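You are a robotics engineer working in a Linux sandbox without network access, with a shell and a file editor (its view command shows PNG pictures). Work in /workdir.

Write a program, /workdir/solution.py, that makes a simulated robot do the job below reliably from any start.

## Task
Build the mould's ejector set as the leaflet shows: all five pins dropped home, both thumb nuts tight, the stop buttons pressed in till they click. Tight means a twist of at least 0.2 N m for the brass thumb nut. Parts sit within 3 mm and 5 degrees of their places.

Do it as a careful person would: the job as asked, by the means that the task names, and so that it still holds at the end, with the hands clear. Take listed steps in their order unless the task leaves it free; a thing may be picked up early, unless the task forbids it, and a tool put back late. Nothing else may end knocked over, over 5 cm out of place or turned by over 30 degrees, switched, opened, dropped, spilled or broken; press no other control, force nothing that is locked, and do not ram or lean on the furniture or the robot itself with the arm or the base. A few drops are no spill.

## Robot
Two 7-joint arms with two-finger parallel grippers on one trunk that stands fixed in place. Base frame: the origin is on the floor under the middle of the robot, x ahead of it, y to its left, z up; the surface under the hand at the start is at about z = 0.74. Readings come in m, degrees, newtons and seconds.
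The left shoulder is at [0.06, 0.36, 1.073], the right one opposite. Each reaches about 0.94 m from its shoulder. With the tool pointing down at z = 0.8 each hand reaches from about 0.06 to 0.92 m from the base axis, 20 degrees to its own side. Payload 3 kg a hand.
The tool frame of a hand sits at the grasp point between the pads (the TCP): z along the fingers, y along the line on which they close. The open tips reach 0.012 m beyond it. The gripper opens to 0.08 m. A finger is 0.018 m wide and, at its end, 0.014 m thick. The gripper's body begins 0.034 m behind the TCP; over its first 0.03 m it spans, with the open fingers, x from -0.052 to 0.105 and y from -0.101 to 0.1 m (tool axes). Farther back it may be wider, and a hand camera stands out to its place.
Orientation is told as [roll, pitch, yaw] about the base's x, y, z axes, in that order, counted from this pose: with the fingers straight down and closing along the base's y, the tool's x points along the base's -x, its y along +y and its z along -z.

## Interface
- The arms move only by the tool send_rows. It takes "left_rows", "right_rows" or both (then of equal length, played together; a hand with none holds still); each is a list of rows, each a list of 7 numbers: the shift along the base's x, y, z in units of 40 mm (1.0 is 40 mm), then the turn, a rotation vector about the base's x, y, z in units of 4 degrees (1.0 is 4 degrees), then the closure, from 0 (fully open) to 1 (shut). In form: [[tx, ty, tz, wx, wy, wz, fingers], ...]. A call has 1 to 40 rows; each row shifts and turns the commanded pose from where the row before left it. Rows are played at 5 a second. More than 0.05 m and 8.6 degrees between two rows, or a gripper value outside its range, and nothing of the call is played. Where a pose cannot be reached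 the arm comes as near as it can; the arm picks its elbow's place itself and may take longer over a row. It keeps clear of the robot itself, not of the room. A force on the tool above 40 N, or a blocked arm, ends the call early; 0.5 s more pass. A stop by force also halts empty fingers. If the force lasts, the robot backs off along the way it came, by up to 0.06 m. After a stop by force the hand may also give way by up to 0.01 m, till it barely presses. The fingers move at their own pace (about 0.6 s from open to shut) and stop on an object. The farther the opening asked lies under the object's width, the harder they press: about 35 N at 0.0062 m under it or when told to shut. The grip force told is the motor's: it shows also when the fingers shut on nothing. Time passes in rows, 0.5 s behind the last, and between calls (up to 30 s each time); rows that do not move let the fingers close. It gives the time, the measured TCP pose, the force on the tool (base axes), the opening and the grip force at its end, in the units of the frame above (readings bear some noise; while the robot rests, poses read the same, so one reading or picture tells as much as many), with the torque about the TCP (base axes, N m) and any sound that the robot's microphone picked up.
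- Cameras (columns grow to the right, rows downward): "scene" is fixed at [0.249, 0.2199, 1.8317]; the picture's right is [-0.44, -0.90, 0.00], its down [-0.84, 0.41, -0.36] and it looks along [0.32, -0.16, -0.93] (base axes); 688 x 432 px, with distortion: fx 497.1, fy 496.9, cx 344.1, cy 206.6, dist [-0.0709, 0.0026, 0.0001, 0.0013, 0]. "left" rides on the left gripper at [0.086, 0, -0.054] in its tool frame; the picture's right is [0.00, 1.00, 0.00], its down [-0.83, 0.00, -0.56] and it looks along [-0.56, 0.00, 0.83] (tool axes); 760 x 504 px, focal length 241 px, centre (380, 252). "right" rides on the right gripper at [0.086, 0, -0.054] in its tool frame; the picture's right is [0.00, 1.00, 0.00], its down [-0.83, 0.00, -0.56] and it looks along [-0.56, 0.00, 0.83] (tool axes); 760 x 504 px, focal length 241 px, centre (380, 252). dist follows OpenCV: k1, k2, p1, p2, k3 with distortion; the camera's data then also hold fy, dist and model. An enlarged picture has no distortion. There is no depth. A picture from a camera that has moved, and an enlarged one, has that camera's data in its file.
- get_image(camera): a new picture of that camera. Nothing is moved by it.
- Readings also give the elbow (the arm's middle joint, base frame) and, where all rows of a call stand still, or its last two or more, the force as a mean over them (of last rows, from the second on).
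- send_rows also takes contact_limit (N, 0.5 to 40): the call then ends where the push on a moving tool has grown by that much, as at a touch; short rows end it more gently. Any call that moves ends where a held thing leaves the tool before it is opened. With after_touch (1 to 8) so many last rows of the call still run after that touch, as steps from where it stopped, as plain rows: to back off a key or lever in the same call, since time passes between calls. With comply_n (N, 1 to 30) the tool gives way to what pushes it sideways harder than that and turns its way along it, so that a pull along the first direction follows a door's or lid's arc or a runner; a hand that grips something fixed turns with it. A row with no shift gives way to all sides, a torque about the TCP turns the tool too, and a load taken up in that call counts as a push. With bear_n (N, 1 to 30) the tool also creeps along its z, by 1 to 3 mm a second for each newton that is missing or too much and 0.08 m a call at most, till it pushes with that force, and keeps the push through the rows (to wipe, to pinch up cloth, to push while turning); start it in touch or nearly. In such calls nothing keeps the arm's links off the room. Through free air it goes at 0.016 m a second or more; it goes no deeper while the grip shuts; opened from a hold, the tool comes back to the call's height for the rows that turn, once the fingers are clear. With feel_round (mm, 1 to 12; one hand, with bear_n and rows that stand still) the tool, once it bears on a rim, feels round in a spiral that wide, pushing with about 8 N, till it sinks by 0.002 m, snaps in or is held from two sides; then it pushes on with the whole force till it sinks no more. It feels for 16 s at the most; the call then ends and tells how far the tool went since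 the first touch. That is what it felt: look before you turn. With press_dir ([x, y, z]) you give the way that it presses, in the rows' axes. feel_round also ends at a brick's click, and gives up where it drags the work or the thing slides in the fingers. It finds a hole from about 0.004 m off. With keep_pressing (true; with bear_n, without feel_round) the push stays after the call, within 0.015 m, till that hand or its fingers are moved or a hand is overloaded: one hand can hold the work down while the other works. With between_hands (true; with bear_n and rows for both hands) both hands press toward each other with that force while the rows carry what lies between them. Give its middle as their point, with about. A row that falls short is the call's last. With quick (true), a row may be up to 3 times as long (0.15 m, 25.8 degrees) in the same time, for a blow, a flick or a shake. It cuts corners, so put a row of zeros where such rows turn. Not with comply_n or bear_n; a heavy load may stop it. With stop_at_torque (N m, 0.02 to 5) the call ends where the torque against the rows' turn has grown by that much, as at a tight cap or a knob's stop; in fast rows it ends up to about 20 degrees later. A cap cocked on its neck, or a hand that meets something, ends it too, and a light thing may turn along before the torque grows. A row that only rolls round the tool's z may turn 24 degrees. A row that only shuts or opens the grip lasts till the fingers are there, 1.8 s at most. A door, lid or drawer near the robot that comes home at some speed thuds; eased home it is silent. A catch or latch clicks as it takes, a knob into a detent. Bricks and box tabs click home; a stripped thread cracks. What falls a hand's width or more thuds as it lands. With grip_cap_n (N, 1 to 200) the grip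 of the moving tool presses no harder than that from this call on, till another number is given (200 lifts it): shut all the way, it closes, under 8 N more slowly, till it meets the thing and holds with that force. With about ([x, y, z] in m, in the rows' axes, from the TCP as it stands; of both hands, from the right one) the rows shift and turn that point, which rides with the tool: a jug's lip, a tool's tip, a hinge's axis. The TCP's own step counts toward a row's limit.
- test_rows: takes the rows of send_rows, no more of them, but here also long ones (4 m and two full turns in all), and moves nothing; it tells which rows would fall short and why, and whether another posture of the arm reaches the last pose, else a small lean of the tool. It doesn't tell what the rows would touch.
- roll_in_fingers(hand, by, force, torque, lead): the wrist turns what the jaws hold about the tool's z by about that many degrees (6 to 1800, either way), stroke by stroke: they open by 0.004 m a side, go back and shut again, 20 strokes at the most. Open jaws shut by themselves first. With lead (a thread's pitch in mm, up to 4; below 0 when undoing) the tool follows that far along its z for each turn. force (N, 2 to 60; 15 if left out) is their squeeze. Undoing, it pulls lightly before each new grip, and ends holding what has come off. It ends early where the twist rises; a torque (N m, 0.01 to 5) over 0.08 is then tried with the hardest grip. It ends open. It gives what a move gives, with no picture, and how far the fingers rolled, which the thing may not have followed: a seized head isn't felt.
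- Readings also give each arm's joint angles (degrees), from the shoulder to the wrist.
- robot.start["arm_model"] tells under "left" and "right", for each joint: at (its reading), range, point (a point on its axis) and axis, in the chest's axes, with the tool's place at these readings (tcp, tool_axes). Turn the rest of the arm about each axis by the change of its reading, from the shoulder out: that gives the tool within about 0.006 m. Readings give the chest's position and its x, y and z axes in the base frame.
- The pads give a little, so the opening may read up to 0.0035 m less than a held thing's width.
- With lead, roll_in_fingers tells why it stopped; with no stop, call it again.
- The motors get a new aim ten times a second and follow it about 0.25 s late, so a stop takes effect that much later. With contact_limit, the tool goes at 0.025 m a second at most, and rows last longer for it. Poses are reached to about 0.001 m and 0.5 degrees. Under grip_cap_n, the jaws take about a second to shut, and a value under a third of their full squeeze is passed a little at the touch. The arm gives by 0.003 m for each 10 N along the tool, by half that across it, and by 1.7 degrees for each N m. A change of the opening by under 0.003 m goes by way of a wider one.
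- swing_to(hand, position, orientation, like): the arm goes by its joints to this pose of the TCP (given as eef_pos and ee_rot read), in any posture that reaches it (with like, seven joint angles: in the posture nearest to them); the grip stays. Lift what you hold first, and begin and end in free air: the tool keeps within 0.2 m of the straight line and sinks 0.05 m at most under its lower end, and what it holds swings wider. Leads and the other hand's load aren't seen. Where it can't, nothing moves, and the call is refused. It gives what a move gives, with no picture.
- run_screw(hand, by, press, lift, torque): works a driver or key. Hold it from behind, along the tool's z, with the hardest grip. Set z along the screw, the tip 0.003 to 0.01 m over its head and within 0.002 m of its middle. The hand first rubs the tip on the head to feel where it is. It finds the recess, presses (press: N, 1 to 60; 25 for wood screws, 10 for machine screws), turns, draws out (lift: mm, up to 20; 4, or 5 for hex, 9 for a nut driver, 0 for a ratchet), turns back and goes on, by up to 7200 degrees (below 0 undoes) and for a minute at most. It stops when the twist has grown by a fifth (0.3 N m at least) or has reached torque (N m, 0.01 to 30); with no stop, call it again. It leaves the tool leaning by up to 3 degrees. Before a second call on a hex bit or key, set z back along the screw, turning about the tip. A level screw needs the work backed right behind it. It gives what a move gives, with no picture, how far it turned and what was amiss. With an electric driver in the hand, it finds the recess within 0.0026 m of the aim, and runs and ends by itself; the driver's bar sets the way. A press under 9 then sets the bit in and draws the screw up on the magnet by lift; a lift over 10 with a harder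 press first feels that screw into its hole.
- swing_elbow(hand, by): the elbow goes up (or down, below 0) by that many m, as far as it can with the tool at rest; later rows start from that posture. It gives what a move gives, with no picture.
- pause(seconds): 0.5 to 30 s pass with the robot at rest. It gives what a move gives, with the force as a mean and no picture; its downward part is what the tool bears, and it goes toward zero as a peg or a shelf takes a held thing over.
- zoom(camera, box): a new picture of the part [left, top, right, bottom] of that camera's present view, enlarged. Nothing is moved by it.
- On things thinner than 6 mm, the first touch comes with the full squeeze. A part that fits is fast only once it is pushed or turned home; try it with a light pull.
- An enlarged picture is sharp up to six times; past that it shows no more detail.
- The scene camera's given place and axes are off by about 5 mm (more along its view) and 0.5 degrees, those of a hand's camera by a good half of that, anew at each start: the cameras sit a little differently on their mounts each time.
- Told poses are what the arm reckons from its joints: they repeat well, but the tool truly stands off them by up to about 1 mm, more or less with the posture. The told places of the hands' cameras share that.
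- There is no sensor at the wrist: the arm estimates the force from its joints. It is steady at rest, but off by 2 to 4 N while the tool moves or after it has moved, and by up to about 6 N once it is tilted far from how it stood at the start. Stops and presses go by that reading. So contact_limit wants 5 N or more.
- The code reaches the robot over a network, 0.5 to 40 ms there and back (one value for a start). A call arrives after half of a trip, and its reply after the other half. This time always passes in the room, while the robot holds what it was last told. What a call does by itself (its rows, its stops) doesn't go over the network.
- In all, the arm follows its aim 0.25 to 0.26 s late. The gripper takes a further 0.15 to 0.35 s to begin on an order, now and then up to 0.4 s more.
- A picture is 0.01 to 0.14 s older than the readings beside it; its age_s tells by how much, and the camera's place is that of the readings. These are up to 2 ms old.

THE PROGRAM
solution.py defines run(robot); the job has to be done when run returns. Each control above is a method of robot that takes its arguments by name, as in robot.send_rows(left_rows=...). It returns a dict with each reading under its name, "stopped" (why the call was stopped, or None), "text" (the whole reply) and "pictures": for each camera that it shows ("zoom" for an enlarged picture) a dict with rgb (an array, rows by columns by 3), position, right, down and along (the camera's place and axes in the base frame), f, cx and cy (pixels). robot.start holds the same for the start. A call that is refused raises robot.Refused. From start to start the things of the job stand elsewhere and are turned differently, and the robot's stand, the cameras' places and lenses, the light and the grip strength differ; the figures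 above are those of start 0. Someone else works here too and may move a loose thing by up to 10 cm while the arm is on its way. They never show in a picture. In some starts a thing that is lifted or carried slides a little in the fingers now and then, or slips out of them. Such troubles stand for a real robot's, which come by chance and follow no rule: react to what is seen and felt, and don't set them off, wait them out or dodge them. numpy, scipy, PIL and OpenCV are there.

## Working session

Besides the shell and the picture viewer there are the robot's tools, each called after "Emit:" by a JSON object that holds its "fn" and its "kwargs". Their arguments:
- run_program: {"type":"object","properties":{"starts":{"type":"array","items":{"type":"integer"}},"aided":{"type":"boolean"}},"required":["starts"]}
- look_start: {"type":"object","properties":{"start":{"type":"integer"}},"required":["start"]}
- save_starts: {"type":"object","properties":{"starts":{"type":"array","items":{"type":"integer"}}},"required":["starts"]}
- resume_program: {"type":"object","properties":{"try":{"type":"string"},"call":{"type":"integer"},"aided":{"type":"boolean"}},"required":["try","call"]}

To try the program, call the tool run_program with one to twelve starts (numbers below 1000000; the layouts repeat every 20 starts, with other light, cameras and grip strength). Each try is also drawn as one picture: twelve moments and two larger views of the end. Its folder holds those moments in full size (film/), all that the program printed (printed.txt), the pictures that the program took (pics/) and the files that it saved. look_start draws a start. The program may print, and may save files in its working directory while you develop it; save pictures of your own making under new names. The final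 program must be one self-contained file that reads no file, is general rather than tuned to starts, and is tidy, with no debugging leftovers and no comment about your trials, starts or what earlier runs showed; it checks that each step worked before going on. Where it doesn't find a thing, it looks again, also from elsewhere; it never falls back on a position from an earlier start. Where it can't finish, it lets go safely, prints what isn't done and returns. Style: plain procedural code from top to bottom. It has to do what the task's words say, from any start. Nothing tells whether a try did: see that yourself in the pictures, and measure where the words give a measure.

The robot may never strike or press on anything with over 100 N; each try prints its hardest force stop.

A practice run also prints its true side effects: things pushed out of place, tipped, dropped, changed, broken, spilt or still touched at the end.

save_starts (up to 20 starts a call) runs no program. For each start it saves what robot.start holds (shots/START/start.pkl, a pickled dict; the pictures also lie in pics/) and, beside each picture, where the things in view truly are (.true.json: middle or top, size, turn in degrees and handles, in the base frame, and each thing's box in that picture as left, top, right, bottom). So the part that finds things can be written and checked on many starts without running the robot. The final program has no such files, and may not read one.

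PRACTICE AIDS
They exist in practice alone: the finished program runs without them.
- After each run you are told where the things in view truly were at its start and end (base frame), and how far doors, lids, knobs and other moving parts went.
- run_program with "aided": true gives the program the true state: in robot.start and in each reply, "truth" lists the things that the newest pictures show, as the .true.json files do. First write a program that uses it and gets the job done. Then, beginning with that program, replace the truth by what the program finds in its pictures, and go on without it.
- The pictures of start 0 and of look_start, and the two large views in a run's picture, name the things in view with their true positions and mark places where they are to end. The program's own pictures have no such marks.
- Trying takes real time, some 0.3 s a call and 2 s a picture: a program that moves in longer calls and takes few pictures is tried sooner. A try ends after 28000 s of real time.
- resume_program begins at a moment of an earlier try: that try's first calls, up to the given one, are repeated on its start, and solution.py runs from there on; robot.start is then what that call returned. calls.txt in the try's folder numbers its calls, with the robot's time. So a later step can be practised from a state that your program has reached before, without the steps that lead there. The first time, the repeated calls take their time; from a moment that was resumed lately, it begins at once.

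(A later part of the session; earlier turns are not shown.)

```bash
cd /workdir && wc -l src/*.py && cat src/d_work.py | sed -n 1,420p
```

```text
  178 src/a_head.py
  346 src/b_hand.py
  626 src/c_see.py
  712 src/d_work.py
   95 src/z_dev.py
 1957 total
# ---------------------------------------------------------------- getting to know the table

def survey():
    """Looks the table over from above with both hands, from further places while something is missing."""
    views = []
    stations = [("left", 520, 120), ("left", 560, 420), ("right", 440, -100), ("right", 560, -420),
                ("right", 650, -200), ("right", 380, -380), ("left", 670, 380), ("left", 380, 300), ("left", 600, 100)]
    for number, (hand, x, y) in enumerate(stations):
        if number >= 4 and all(len(loose(kind)) >= wanted(kind) for kind in FREE_STANDING):
            break
        pose = np.array([0, 0, 0, 0, 20, 0], float)
        pose[:3] = (x, y, TABLE + (480 if number < 4 else 420)) - apply(tool_of(pose), CAMERA_AT)
        head_for(hand, pose)
        views.append(look(hand))
        if number == 3:
            world["things"]["leaflet"] = [find_leaflet(views)[0]]
        for kinds in (FIXTURES, MOVABLE):
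            for view in views if number == 3 else views[-1:] if number > 3 else []:
                notice(view, kinds)
    if not loose("core"):
        raise Trouble("the core plate is not to be seen")


def over(hand, point, z, yaw=None, turns=(0, 25, -25, 50, -50, 80, -80, 115, -115, 150, -150)):
    """A pose with the tool straight down over a point and the camera seeing it, as near to a yaw as there is room."""
    yaw = pose_now(hand)[3] if yaw is None else yaw
    inward = np.array([60, 360 * SIDE[hand]]) - point[:2]
    blocks, best, least = obstacles(), None, np.inf
    for back, turn in itertools.product((0, 25, -25, 50, -50, 90, -90), turns):
        tool = tool_of([*(point[:2] + back * inward / np.linalg.norm(inward)), z, yaw + turn, 0, 0])
        cost = abs(turn) / 10 + abs(back) / 4
        if cost < least:
            cost += pose_cost(hand, tool, hand_points(80), blocks) + 20 * (not unhidden(apply(tool, CAMERA_AT), point, blocks).all())
        if cost < least:
            best, least = pose_of(hand, tool), cost
    return best


def look_down(hand, point, z, yaw=None, half=170):
    """A view from over a point of all within some distance of it, or None if the hand cannot get there."""
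    spot = over(hand, point, z, yaw)
    if spot is None or not head_for(hand, spot):
        return None
    return look(hand, apply(frame(*point[:2], TABLE + 30, spot[3]), corners((-0.85 * half, -1.1 * half, 0), (0.75 * half, 1.1 * half, 0))))


def hand_for(point):
    """The hand at work, unless the point is well on the other one's side."""
    return world["busy"] if SIDE[world["busy"]] * point[1] > -120 else HANDS[int(point[1] < 0)]


def calibrate(hand):
    """Works out how a hand's camera truly sits, from the core plate's holes seen from several sides."""
    holes = np.array([(x, y, CORE_TOP - TABLE) for x, y in PIN_HOLES + [(0, 0)]], float)
    sightings, used = [], 0
    for turn, rise, ahead, aside in ((0, 200, 0, 90), (-85, 100, 50, -60), (10, 95, -20, -70), (95, 150, 30, 70),
                                     (40, 150, 0, 0), (-50, 170, 20, 50), (80, 120, 0, -50)):
        core = world["things"]["core"][0]
        yaw = middle_yaw(hand, core[:3, 3]) + turn * SIDE[hand]
        pose = over(hand, apply(frame(*core[:2, 3], CORE_TOP + 60, yaw), (ahead, aside, 0)), CORE_TOP + rise, yaw, (0, 15, -15, 30, -30))
        if used >= 4 or pose is None or not head_for(hand, pose):
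            continue
        view = look(hand, around("core", core, -25))
        found = find_core(view) or find_core(look(hand))
        if not found:
            continue
        if distance(found[0][:, 3], core[:, 3]) > 20:
            sightings, used = [], 0
        core = world["things"]["core"][0] = turned_like(found[0], core)
        seen = [(view, hole, hole_pixel(view, apply(core, hole))) for hole in holes]
        seen = [sighting for sighting in seen if sighting[2] is not None]
        sightings += seen
        used += len(seen) >= 4
    if used < 3:
        raise Trouble("the %s camera could not see the core plate's holes" % hand)

    def misses(values):
        found = [0.015 * values[:3], 0.2 * values[3:6]]
        for view, hole, pixel in sightings:
            point = apply(frame(values[6], values[7], TABLE, values[8]), hole)
            seen = project(camera_view(view["raw"], view["tool"], values[:6]), point)
            found.append((seen - pixel) * np.linalg.norm(point - view["at"]) / view["f"])
        return np.concatenate(found)

    solved = least_squares(misses, np.r_[np.zeros(6), core[:2, 3], heading(core)], loss="soft_l1", f_scale=0.2)
    world["correction"][hand] = solved.x[:6]
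    world["things"]["core"] = [frame(*solved.x[6:8], TABLE, solved.x[8])]
    return solved


def search(kind, others=FREE_STANDING):
    """Looks for a missing part: round where it was last known, then all over the table."""
    last, known = world["lost_at"], len(loose(kind))
    grid = sorted(itertools.product((330, 540, 750), range(-540, 541, 180)), key=lambda place: distance(place, last))
    for number, (x, y) in enumerate([last[:2], last[:2], *grid]):
        hand = hand_for((x, y))
        world["closure"][hand] = 0.0
        view = look_down(hand, np.array([x, y, CORE_TOP + 70]), TABLE + 280, middle_yaw(hand, (x, y)) + (-70, 70)[number % 2], 230)
        if view:
            notice(view, others)
            for pose in examine(view, kind) if kind in HANDLING and len(loose(kind)) <= known else []:
                remember(kind, pose)
        if len(loose(kind)) > known:
            return


# ---------------------------------------------------------------- planning how to take a part

def tip_depth(pitch):
    """How far the fingertips reach under the grasp point."""
    return 12 * np.cos(np.radians(pitch)) + 9 * abs(np.sin(np.radians(pitch)))


def grasps(kind, rest):
    """Ways to hold a part in one of its rests: its handling, the tool's pose in its frame, and a cost."""
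    handling, found = HANDLING[kind], []
    if rest == "upright":
        pitches = (0,) if kind in PINS else (0, 12, -12, 24, -24) + (36, 48) * (kind in ROUND)
        shifts = {"green": (0, 8, -8, 16, -16), "rail": (0, 10, -10)}.get(kind, (0,))
        for pitch, shift in itertools.product(pitches, shifts):
            tool = tool_of([shift, 0, handling["height"] - 12 + tip_depth(pitch), 90 * (kind == "red"), pitch, 0])
            cost = {"nut": 0.4, "button": 4}.get(kind, 0) * abs(pitch) + 0.6 * abs(shift)
            found.append(dict(handling, tool=tool, cost=cost, least=handling["width"] - 4))
        return found
    flat = inverse(resting(kind, rest, 0, 0, 0, 0))
    for along, height, yaw, pitch, width, drop in FALLEN.get((kind, rest), []):
        tool = flat @ tool_of([along, 0, height + tip_depth(pitch), yaw, pitch, 0])
        found.append(dict(handling, tool=tool, cost=0, width=width, least=width - 4, wide=width + 18, loose=width + 12,
                          drop=drop, slack=min(handling["slack"], (handling["entry"] - (drop or 0)) / 2)))
    return found


def rough_grasps(kind, rest):
    """Ways to get any hold at all of a round part that is hemmed in, so as to bring it into the open."""
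    flat, width = inverse(resting(kind, rest, 0, 0, 0, 0)), np.hypot(*SIZE[kind][1:]) if rest != "upright" else SIZE[kind][0]
    height = 3.5 if rest != "upright" else HANDLING[kind]["height"] - 12
    return [dict(HANDLING[kind], tool=flat @ tool_of([*apply(frame(0, 0, 0, yaw), (shift + pitch / 7, 0, height + tip_depth(pitch))), yaw, pitch, 0]),
                 cost=2 * abs(shift) + abs(wrap(yaw, 90)) / 2, width=width, least=4, wide=width + 7, loose=width + 7, drop=None)
            for shift, yaw, pitch in itertools.product((0, -6, 6), range(0, 360, 15), range(-24, 57, 8))]


def ranked(hand, poses, tool, opening, blocks):
    """Those poses of a part at which the hand can hold it by a grasp, cheapest first, as (cost, pose)."""
    yaw, options = pose_now(hand)[3], []
    for pose in poses:
        cost = pose_cost(hand, pose @ tool, hand_points(opening), blocks)
        if cost < np.inf:
            options.append((cost + abs(pose_of(hand, pose @ tool)[3] - yaw) / 40, pose))
    return sorted(options, key=lambda option: option[0])


def first_in_reach(hand, poses, tool, opening, blocks):
    """The cheapest of those poses that the robot, too, says it can reach."""
    for _, pose in ranked(hand, poses, tool, opening, blocks)[:8]:
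        if in_reach(hand, pose @ tool):
            return pose
        world["failed"].append((hand, pose @ tool))
    raise Mishap("the %s hand cannot reach there" % hand)


def ways_to_take(poses, holds, blocks):
    """The grasps by which either hand can take a part, cheapest first. poses are the part's twins."""
    found = []
    for hand, grasp in itertools.product(HANDS, holds):
        for cost, pose in ranked(hand, poses, grasp["tool"], grasp["wide"], blocks)[:1]:
            cost += grasp["cost"] + 2 * (hand != world["busy"]) + max(-SIDE[hand] * pose[1, 3], 0) / 40
            found.append(dict(grasp, cost=cost, hand=hand, yaw=pose_of(hand, pose @ grasp["tool"])[3]))
    return sorted(found, key=lambda way: way["cost"])


def plan(takings, goals, seated, blocks):
    """The cheapest way to bring a part by one of those grasps to one of some goals; None if there is none."""
    best = {"cost": np.inf}
    for way in takings:
        if way["cost"] < best["cost"] and not (seated and way["drop"] is None):
            lifted = [frame(0, 0, way["drop"] if seated else 0) @ goal for goal in goals]
            for cost, _ in ranked(way["hand"], lifted, way["tool"], way["loose"], blocks)[:1]:
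                if way["cost"] + cost < best["cost"]:
                    best = dict(way, cost=way["cost"] + cost, goals=None if seated else goals)
    return best if best["cost"] < np.inf else None


def open_ground(kind, pose, blocks):
    """A few places on the table that have much room round them and are not far from a part."""
    grid = np.array(list(itertools.product(range(420, 751, 15), range(-450, 451, 15), [TABLE + 1])))
    room = np.min([beyond(grid, block) for block in blocks[1:]], axis=0) - SIZE[kind][0] / 2
    score = np.minimum(room, 120) - np.linalg.norm(grid - pose[:3, 3], axis=1) / 12
    places = []
    for k in np.argsort(-score):
        if room[k] > 10 and all(distance(grid[k], other) > 100 for other in places):
            places.append(grid[k, :2])
    return places[:6 if kind in ROUND else 3]


def stands(kind, rest, pose, blocks):
    """Poses in the open for a part to be set down in; a round one that is to lie must be easy to take again."""
    places = list(itertools.product(open_ground(kind, pose, blocks), range(0, 360, 20)))
    after = "lying" if rest == "tipping" else rest
    if kind in ROUND and after in ("lying", "leaning"):
        again = grasps(kind, after)[0]
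        places = [(point, yaw) for point, yaw in places
                  if all(any(ranked(hand, [resting(kind, after, *point, TABLE, yaw + off)], again["tool"], again["wide"], blocks)
                             for hand in HANDS) for off in (-15, 15))]
    found = [resting(kind, rest, *point, TABLE, yaw) for point, yaw in places]
    return found + [stand @ frame(0, 0, 0, 180) for stand in found if rest != "upright"]


def way_for(kind, pose, goal=None, but=()):
    """A plan to build a part in; failing that, to stand it up or out in the open; else None."""
    blocks, now = obstacles([(kind, pose), *but]), rest_of(kind, pose)
    poses, holds = twins(kind, pose), grasps(kind, now)
    choices = [] if goal is None else [(poses, holds, None)]
    if kind not in PINS:
        choices += [(poses, holds, rest) for rest in dict.fromkeys(("upright", "on_end", "tipping", now))
                    if rest in RESTS[kind] and (rest, now) != ("tipping", "upright")]
    if kind in ROUND and kind not in PINS:
        choices.append(([pose], rough_grasps(kind, now), now))
    for detours, (poses, holds, rest) in enumerate(choices):
        takings = ways_to_take(poses, holds, blocks)
        if takings:
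            goals = twins(kind, goal) if rest is None else stands(kind, rest, pose, blocks)
            way = plan(takings, goals, rest is None, blocks)
            if way:
                return dict(way, kind=kind, pose=pose, detours=detours)
    return None


def shut_in(rail, steps):
    """Whether a loose rail could no longer be taken once these steps are done."""
    blocks = obstacles(movables(), [(kind, seat(place)) for kind, place in steps])
    return not any(ranked(hand, twins("rail", rail), grasp["tool"], grasp["wide"], blocks)
                   for hand in HANDS for grasp in grasps("rail", rest_of("rail", rail)))


def way_to_make_room(kind, pose, goal):
    """A plan to move away a loose part that hems this one in, or None."""
    for name, other in movables():
        if 15 < distance(other[:, 3], pose[:, 3]) < 250 and way_for(kind, pose, goal, but=[(name, other)]):
            way = way_for(name, other)
            if way:
                return way
    return None


def pushes(kind, pose):
    """Ways to slide a thing straight along the table with the fingertips, a fixture only a little."""
    own, blocks = columns(kind, pose)[0], obstacles()
    beside = blocks[(blocks != own).any(1)]
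    ahead = blocks[(blocks[:, 6] == TABLE) | (beyond(blocks[:, [0, 1, 7]], own) > 0)]
    body, origin, found = apply(pose, box_points(*bounds(kind), 15)), world["pushed_from"].get(kind, pose)[:, 3], []
    least = np.minimum(gaps(body, ahead) - 2, 3)
    low, high = np.minimum(body.min(0) - 8, (400, -560, 0)), np.maximum(body.max(0) + 8, (850, 560, 0))
    tips = TABLE + {"core": 56, "rack": 23}.get(kind, max(own[6] - TABLE - 40, 4))
    for side in range(4):
        line, deep, broad = frame(0, 0, 0, own[2] + 90 * side)[:3, 0], own[3 + side % 2], own[4 - side % 2]
        room = next((far for far in range(5, 230, 10) if (gaps(body + far * line, ahead) < least).any()
                     or (body + far * line < low).any() or (body + far * line > high).any()), 230)
        for hand, turn, pitch in itertools.product(HANDS, range(0, 360, 90), (0, -24, 24, 45, 55)):
            opening = 0 if turn % 180 else round(np.clip(2 * broad - 34, 0, 48))
            tool, points = tool_of([0, 0, tips + tip_depth(pitch), own[2] + 90 * side + turn, pitch, 0]), hand_points(opening)
            front = max(point @ line for point in apply(tool, points) if point[2] < own[6])
            tool = frame(*((*own[:2], 0) - (deep + front + 5) * line)) @ tool
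            cost = pose_cost(hand, tool, points, blocks) if front < 30 else np.inf
            if cost < np.inf:
                cost = max(cost, pose_cost(hand, frame(*9 * line) @ tool, points, beside)) + turn % 180 / 3
            for far in range(18, room, 25):
                if cost < np.inf and distance(pose[:3, 3] + far * line, origin) < LEEWAY.get(kind, np.inf):
                    cost = max(cost, pose_cost(hand, frame(*(far + 5) * line) @ tool, points, ahead)) + 1
                    found.append(dict(cost=cost, kind=kind, pose=pose, hand=hand, tool=tool, opening=opening, line=line, far=far))
    best = {(tuple(push["line"]), push["far"]): push for push in sorted(found, key=lambda push: -push["cost"])}
    return [push for push in best.values() if push["cost"] < np.inf]


def spacing(pose):
    return sum(min(distance(pose[:, 3], other[:, 3]), 250) for name in FIXTURES for other in loose(name))


def push_to_make_room(kind, pose, goal):
    """The best push, of a part or of a fixture that hems it in, after which it can be taken or at least has more room."""
    things = [(name, other) for name in FIXTURES for other in loose(name) if distance(other[:, 3], pose[:, 3]) < 280]
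    if kind not in ROUND and around(kind, pose)[:, 2].min() < TABLE + 3:
        things.append((kind, pose))
    options, before = [], spacing(pose)
    for name, other in things:
        for push in pushes(name, other):
            after = frame(*push["far"] * push["line"]) @ other
            part = after if name == kind else pose
            move(name, other, after)
            gain = spacing(part) - before
            way = way_for(kind, part, goal)
            move(name, after, other)
            if way or gain > 12:
                left = 1000 - 5 * gain if way is None else way["cost"] + 40 * way["detours"]
                options.append((push["cost"] + left + 30 * (name in FIXTURES), push))
    if not options:
        raise Trouble("there is no room to take the %s" % kind)
    return min(options, key=lambda option: option[0])[1]


# ---------------------------------------------------------------- taking a part

def inspect(kind, pose, way):
    """Looks down on a part and what stands round it; returns its exact pose."""
    point = np.r_[middle_of(kind, pose)[:2], summit(kind, pose)]
    hand = way["hand"] if way else hand_for(point)
    world["closure"][hand] = 1 - HANDLING[kind]["wide"] / 80
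    view = look_down(hand, point, max(TABLE + 215, point[2] + 110), way["yaw"] if way else None)
    if view is None:
        world["failed"].append((hand, tool_now(hand)))
        forget(kind, pose)
        world["lost_at"] = point
        raise Mishap("the %s hand found no place to look at the %s from" % (hand, kind))
    slot = slot_under(kind, pose)
    notice(view)
    if slot:
        rack = refine(view, "rack", world["things"]["rack"][0], 6)
        if rack is not None:
            world["things"]["rack"] = [rack]
        pose = in_slot(kind, slot)
    return confirm(view, kind, pose, 8 if not slot else 4 if kind in PINS else 2)


def centred(grip, kind):
    """A part's pose in the tool's frame once the pads have pushed it to the middle and squared it."""
    across = grip[1, :3]
    across = across * ((1, 1, 0) if kind in ROUND and abs(across[2]) < 0.7 else abs(across) == abs(across).max())
    square = np.eye(4)
    square[:3, :3] = Rotation.from_rotvec(np.cross(grip[:3, :3] @ across, (0, 1, 0))).as_matrix()
    middle = middle_of(kind, grip)
    return frame(middle[0], 0, middle[2]) @ square @ frame(*-middle) @ grip


def take(way):
    """Grips a part as planned and lifts it."""
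    hand, kind, pose = way["hand"], way["kind"], way["pose"]
    blocks, top = obstacles(but=[(kind, pose)]), summit(kind, pose)
    pose = first_in_reach(hand, twins(kind, pose), way["tool"], way["wide"], blocks)
    world["closure"][hand] = 1 - way["wide"] / 80
    travel(hand, raised(pose_of(hand, pose @ way["tool"]), top + 30))
    view = look(hand, around(kind, pose, 10))
    if unhidden(view["at"], [*middle_of(kind, pose)[:2], top], blocks).all():
        pose = confirm(view, kind, way["pose"], 3) @ inverse(way["pose"]) @ pose
    target, world["doubted"] = pose_of(hand, pose @ way["tool"]), np.zeros(3)
    glide(hand, raised(target, top + 18))
    settle(hand, raised(target, top + 18), within=0.6)
    touched = not glide(hand, target, step=5, contact_limit=8)
    if pose_now(hand)[2] < target[2] + 2.5:
        if touched:
            glide(hand, raised(pose_now(hand), pose_now(hand)[2] + 1))
        set_opening(hand, 0)
    if not way["least"] < opening_now(hand) < way["width"] + 2:
        world["failed"].append((hand, tool_of(target)))
        set_opening(hand, way["wide"])
        glide(hand, raised(pose_now(hand), top + 40))
        raise Mishap("the fingers did not get hold of the %s" % kind)
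    forget(kind, way["pose"])
    world["held"] = dict(way, pose=pose, grip=centred(inverse(tool_now(hand)) @ pose, kind))
    glide(hand, raised(pose_now(hand), pose_now(hand)[2] + (48 if kind in PINS else 25)), step=12)


def shove(push):
    """Slides a thing along the table as planned."""
    hand, kind, line = push["hand"], push["kind"], np.r_[push["line"], 0, 0, 0]
    first_in_reach(hand, [np.eye(4)], push["tool"], push["opening"], obstacles())
    start = pose_of(hand, push["tool"])
    world["closure"][hand] = 1 - push["opening"] / 80
    travel(hand, raised(start, summit(kind, push["pose"]) + 30))
    end = start + (push["far"] + 5) * line
    beside = glide(hand, start, step=3, contact_limit=8)
    if not (beside and glide(hand, start + 15 * line, step=2) and glide(hand, end, step=4)):
        world["failed"].append((hand, push["tool"]))
    if beside:
        moved = max((pose_now(hand) - start) @ line - 5, 0)
        move(kind, push["pose"], frame(*moved * push["line"]) @ push["pose"])
        world["pushed_from"].setdefault(kind, push["pose"])
        glide(hand, pose_now(hand) - min(moved + 5, 15) * line, step=4)
    glide(hand, raised(pose_now(hand), start[2] + 100), step=12)
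    if kind == "core":
        locate_set(hand)


def fetch(kind, goal):
    """Finds a part of this kind and takes it to be built in; says whether it holds it, or only had to move something."""
    if len(loose(kind)) < wanted(kind):
        search(kind)
    if not loose(kind):
        raise Trouble("no %s is to be seen" % kind)
    options = [(way_for(kind, pose, goal), pose) for pose in loose(kind)]
    options.sort(key=lambda option: np.inf if option[0] is None else option[0]["cost"])
    del options[wanted(kind):]
    if kind == "rail":  # a rail in the set could shut the other one in
        options.sort(key=lambda option: (not shut_in(option[1], STEPS[:-2]), not shut_in(option[1], STEPS)))
    pose = inspect(kind, options[0][1], options[0][0])
    way = way_for(kind, pose, goal) or way_to_make_room(kind, pose, goal)
    if way is None:
        shove(push_to_make_room(kind, pose, goal))
        return False
    take(way)
    if way["goals"]:
        set_down(way["goals"])
    return not way["goals"]


# ---------------------------------------------------------------- putting a part down or in

def measure_grip():
    """Sees how a plate or a rail lies in the fingers now; it may have slid. Round parts find their way by feel."""
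    held = world["held"]
    kind, tool = held["kind"], tool_now(held["hand"])
    if kind not in ROUND:
        view = look(held["hand"], around(kind, tool @ held["grip"], 6), past_load=False)
        seen, share = fit(view, kind, tool @ held["grip"], (7, 0.5, 7, 0.3, 7, 0.3), about=tool)
        if share > 0.4:
            held["grip"] = inverse(tool) @ seen


def holding_at(pose, rise):
    """The pose of the hand that has the held part this far over a pose."""
    return pose_of(world["held"]["hand"], frame(0, 0, rise) @ pose @ inverse(world["held"]["grip"]))
```

```bash
cd /workdir && sed -n 420,720p src/d_work.py
```

```text
def lower(goal, high, low):
    """Lowers the held part from one height over a goal to another, feeling round for the way in where it is stopped."""
    held = world["held"]
    hand, start, end = held["hand"], holding_at(goal, high), holding_at(goal, low)[2]
    glide(hand, start)
    settle(hand, start, held["grip"][:3, 3])
    for feels in range(3):
        if feels:
            stay(hand, 3, bear_n=8, feel_round=4, press_dir=[0, 0, -1])
        if pose_now(hand)[2] > end + held["slack"] or not feels:
            glide(hand, raised(pose_now(hand), end - 3 * (low < 10)), step=4, contact_limit=8)
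        print("   short", round(pose_now(hand)[2] - end, 1), bool(world["reading"]["stopped"]), world["reading"][hand + "_contact_force"])
        if pose_now(hand)[2] < end + held["slack"]:
            return True
    return False


def let_go(hand, opening, top=TABLE):
    """Opens the fingers and raises them clear of what they held."""
    world["held"] = None
    set_opening(hand, opening)
    glide(hand, raised(pose_now(hand), max(pose_now(hand)[2] + 40, top + 25)), step=12)


def set_down(goals):
    """Stands the held part in one of these poses, on the table or in the pin block."""
    held = world["held"]
    hand, kind = held["hand"], held["kind"]
    goal = first_in_reach(hand, goals, inverse(held["grip"]), held["loose"], obstacles())
    high = clear_of_all(hand, holding_at(goal, 15))[2] - holding_at(goal, 0)[2]
    travel(hand, holding_at(goal, high))
    measure_grip()
    lower(goal, high, 0)
    let_go(hand, held["loose"], summit(kind, goal))
    world["lost_at"] = middle_of(kind, goal)
    if upright(goal) or kind not in ROUND:  # else it may roll, and has to be looked for
        remember(kind, goal)


def put_back():
    """Returns a part that is still in the hand to where it came from, or at least down onto what is under it."""
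    held = world["held"]
    try:
        set_down([held["pose"]] + twins(held["kind"], held["pose"]))
    except Mishap:
        if world["held"]:
            world["held"], world["lost_at"] = None, pose_now(held["hand"])[:3]
            glide(held["hand"], raised(pose_now(held["hand"]), TABLE), step=5, contact_limit=8)
            let_go(held["hand"], held["loose"])


def aim(hand, kind, place):
    """Measures the set from where the hand is; returns the seat at a place, or None if the set does not show there."""
    guide = HANDLING[kind]["guide"]
    goal, pose = seat(place), seat((0, 0, {"core": TABLE, "red": RED_TOP - 12, "green": RED_TOP}[guide]))
    close_up = apply(frame(*goal[:2, 3], pose[2, 3] + SIZE[guide][2], heading(goal)), corners((-45, -45, 0), (45, 45, 0)))
    view = look(hand, around(guide, pose, 8) if guide == "core" or kind == "green" else close_up)
    seen, share = fit(view, guide, pose, (4, 4, 1.2, 1.5, 0, 0))
    if share <= 0.35:
        return None
    found = seen @ inverse(pose) @ goal
    if distance(found[:, 3], goal[:, 3]) > 1.5:
        world["things"]["core"] = [frame(*seen[:2, 3], TABLE, heading(seen))]
    return found


def locate_set(hand):
    """Looks for the core plate anew, in case it has been moved."""
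    core = world["things"]["core"][0]
    view = look_down(hand, apply(core, (0, 0, 160)), CORE_TOP + 220, half=220)
    fits = [fit(view, "core", pose, (3, 3, 0, 2, 0, 0)) for pose in (hunt(view, "core", "upright", TABLE) if view else [])]
    seen, share = max(fits + [(core, 0.5)], key=lambda option: option[1])
    world["things"]["core"] = [turned_like(seen, core)]


def insert(place):
    """Brings the held part over its seat and lowers it till it is in; returns the seat as measured."""
    held = world["held"]
    hand, kind, high = held["hand"], held["kind"], held["entry"] + 8
    lifted = frame(0, 0, held["drop"])
    turn = inverse(lifted @ seat(place)) @ first_in_reach(hand, twins(kind, lifted @ seat(place)), inverse(held["grip"]), held["loose"], obstacles())
    spot = holding_at(seat(place) @ turn, high + 4)
    spot[2] += max(place[2] + 80 - apply(tool_of(spot), CAMERA_AT)[2], 0)
    if kind not in ROUND:  # a long part would hide the set from right over it
        tool = tool_of(spot)
        outward = tool[:2, 3] - seat((0, 0, 0))[:2, 3] if kind == "rail" else (200, 0) - tool[:2, 3]
        aside = (-55, 0, 0) if kind == "red" else (-30, (45 if kind == "rail" else 75) * np.sign(tool[:2, 1] @ outward), 0)
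        spot = clear_of_all(hand, raised(pose_of(hand, tool @ frame(*aside)), spot[2] + 35))
    for _ in range(2):
        head_for(hand, spot)
        goal = aim(hand, kind, place)
        if goal is None:
            locate_set(hand)
            goal = seat(place)
        if abs(pose_now(hand) - holding_at(goal @ turn, high)).max() > 9:
            travel(hand, holding_at(goal @ turn, high + 4))
        measure_grip()
        if lower(goal @ turn, high, held["drop"]):
            return goal
        glide(hand, raised(pose_now(hand), holding_at(goal @ turn, high + 4)[2]), step=12)
    raise Mishap("the %s does not go in" % kind)


# ---------------------------------------------------------------- tightening, pressing and checking

def sweep(hand, point):
    """The lowest and highest yaw between which the open hand can turn freely over a point."""
    points, blocks, middle = hand_points(36), obstacles(), middle_yaw(hand, point)
    yaws = middle + np.arange(-132, 133, 12)
    free = [gaps(apply(tool_of([*point, yaw, 0, 0]), points), blocks).min() > 1 for yaw in yaws]
    runs = [list(group) for is_free, group in itertools.groupby(zip(yaws, free), lambda pair: pair[1]) if is_free]
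    if not runs:
        raise Trouble("there is no room to turn the nut")
    longest = max(runs, key=len)
    return longest[0][0], longest[-1][0]


def twist_rows(angle, step, closure):
    """Rows that turn the hand about its own axis; shut on a nut, it sinks with the thread."""
    count = int(np.ceil(abs(angle) / step + 1e-6))
    return [[0, 0, (angle / 360 if closure == 1 else 0) / 40 / count, 0, 0, angle / 4 / count, closure]] * count


def resisting_twist(hand):
    """Turns the nut on in small steps; returns the greatest twist that it bore, in N m."""
    readings = []
    for opening, steps in ((36, 4), (0, 12)):
        set_opening(hand, opening)
        for _ in range(steps):
            play(hand, twist_rows(-3, 1.6, world["closure"][hand]))
            readings.append(world["reading"][hand + "_ft_torque"][2])
    print("   twist", np.array(readings))
    return max(readings[4:]) - np.mean(readings[:4])


def tighten(hand, goal):
    """Runs the nut that the hand holds on its stud down, stroke by stroke, and turns it tight."""
    world["held"] = None
    low, high = sweep(hand, apply(goal, (0, 0, 22)))
    turned, due = 0.0, False
    if abs(pose_now(hand)[4]) > 3:
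        let_go(hand, 36)
        travel(hand, np.array([*apply(goal, (0, 0, 45)), high, 0, 0]))
    elif pose_now(hand)[3] > low + 20:
        turned = pose_now(hand)[3] - low
        play(hand, twist_rows(-turned, 12, 1), stop_at_torque=0.4)
    while turned < 2 * NUT_TURN:
        world["closure"][hand] = closure = 1 - 36 / 80
        play(hand, [[0] * 6 + [closure]] * 2 + twist_rows(high - pose_now(hand)[3], 23, closure))
        start = np.array([*apply(goal, (0, 0, 16 + max(NUT_TURN - turned, 0) / 360)), high, 0, 0])
        if abs(pose_now(hand) - start).max() > 1.2:
            glide(hand, start, step=8)
            settle(hand, start, within=0.6)
        tight = due and resisting_twist(hand) >= 0.2
        set_opening(hand, 0)
        if opening_now(hand) < 15:
            world["lost_at"] = goal[:3, 3]
            let_go(hand, 36)
            raise Mishap("the nut is not on its stud")
        left = pose_now(hand)[3] - low
        if tight:
            play(hand, twist_rows(-left, 8, 1))
            return
        play(hand, twist_rows(-(left if due else min(left, NUT_TURN + 25 - turned)), 23, 1), stop_at_torque=0.4)
        turned += high - pose_now(hand)[3]
        due = turned > NUT_TURN
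    raise Trouble("the nut does not come tight")


def clicked():
    """Whether one more button has been heard to snap in than are known to be built in."""
    return world["clicks"] > sum(kind == "button" for kind, _ in world["built"])


def press(hand):
    """Presses on the button under the hand, harder and harder, till it clicks."""
    for force in (14, 22, 30):
        if not clicked():
            stay(hand, 8, bear_n=force)


def push_home(hand, kind, place):
    """Pushes a part down with the fingertips; astride the post, if it is a spring."""
    opening, top = 13 * (kind == "spring"), apply(seat(place), (0, 0, SIZE[kind][2] + 15))
    poses = [frame(*top, yaw) for yaw in range(0, 360, 10)]
    pose = pose_of(hand, first_in_reach(hand, poses, DOWN, opening, obstacles(also=[(kind, seat(place))])) @ DOWN)
    glide(hand, raised(pose_now(hand), top[2] + 70))
    set_opening(hand, opening)
    travel(hand, raised(pose, top[2] + 70))
    glide(hand, raised(pose, top[2] - 5), step=5, contact_limit=10)
    if kind == "button" and pose_now(hand)[2] < top[2] + 4:
        press(hand)
    glide(hand, raised(pose_now(hand), top[2] + 50), step=12)
    set_opening(hand, 40)


def sits_right(hand, kind, place):
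    """Whether the hand's camera shows a part down in its place."""
    goal = seat(place)
    view = look(hand, around(kind, goal, 15))
    if kind == "spring":
        fits = [fit_outline(view, kind, goal, outline, [0, 1, 2]) for outline in patches(view, kind)]
        print("   twist check", kind, [((seen - goal)[:3, 3], round(misfit, 2)) for seen, misfit in fits])
        return any(misfit < 0.8 and abs(seen - goal)[:3, 3].max() < 4 for seen, misfit in fits)
    seen, share = fit(view, kind, goal, (3, 3, 0, 0 if kind in ROUND else 1, 0, 0))
    print("   twist check", kind, (seen - goal)[:3, 3], round(share, 2), has_colour(view, kind, seen))
    return share > 0.35 and distance(seen[:, 3], goal[:, 3]) < 2.5 and has_colour(view, kind, seen)


def check(hand, kind, place):
    """Makes sure that a part is home, with a push if need be. A part that has got away is a mishap."""
    if (kind != "button" or clicked()) and sits_right(hand, kind, place):
        return
    print("CHECK FAILED", kind)
    if kind != "nut":
        push_home(hand, kind, place)
    if clicked() if kind == "button" else sits_right(hand, kind, place):
        return
    count, world["lost_at"] = len(loose(kind)), middle_of(kind, seat(place))
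    world["built"].append((kind, place))  # so that it is not found again where it belongs
    search(kind, others=())
    world["built"].pop()
    if len(loose(kind)) > count:
        raise Mishap("the %s is not in its place" % kind)
    print("Not sure that the %s is home." % kind)


# ---------------------------------------------------------------- the job

def build(kind, place):
    """One step of the leaflet, tried again after each mishap."""
    for _ in range(20):
        try:
            if kind == "red" and any(shut_in(rail, STEPS[:-2]) for rail in loose("rail")):
                fetch("rail", None)
                continue
            if not fetch(kind, seat(place)):
                continue
            held = world["held"]
            goal = insert(place)
            if kind == "nut":
                tighten(held["hand"], goal)
            if kind == "button" and lean(tool_now(held["hand"])) < 5:
                press(held["hand"])
            let_go(held["hand"], held["loose"])
            check(held["hand"], kind, place)
            world["built"].append((kind, place))
            return
        except (Mishap, world["robot"].Refused) as mishap:
            print("Trying again:", mishap)
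            if world["held"]:
                put_back()
    raise Trouble("the %s could not be put in" % kind)


def secure_buttons():
    """Presses the buttons in again if one has been heard to pop out."""
    buttons = [step for step in STEPS if step[0] == "button"]
    for kind, place in buttons:
        if world["clicks"] < len(buttons):
            world["built"].remove((kind, place))
            push_home(hand_for(seat(place)[:, 3]), kind, place)
            world["built"].append((kind, place))
    if world["clicks"] < len(buttons):
        print("Not done: a stop button has not been heard to click.")


def start(robot):
    world.clear()
    world.update(robot=robot, reading=robot.start, held=None, busy="right", built=[], balance={}, clicks=0, failed=[], pushed_from={}, doubted=np.zeros(3),
                 lost_at=np.array([540.0, 0.0, TABLE]), things={kind: [] for kind in SIZE},
                 racked={kind: list(slots) for kind, slots in RACK_SLOTS.items()},
                 closure={hand: 0.0 for hand in HANDS}, correction={hand: np.zeros(6) for hand in HANDS})


def run(robot):
    start(robot)
    try:
        survey()
        for hand in HANDS:
            calibrate(hand)
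        if not loose("rack"):
            search("rack")
        for kind, place in STEPS:
            build(kind, place)
        secure_buttons()
    except (Trouble, Mishap, robot.Refused) as trouble:
        if world["held"]:
            put_back()
        print("Stopped: %s. Not built in: %s." % (trouble, ", ".join(step[0] for step in STEPS if step not in world["built"])))
    park(world["busy"])
```

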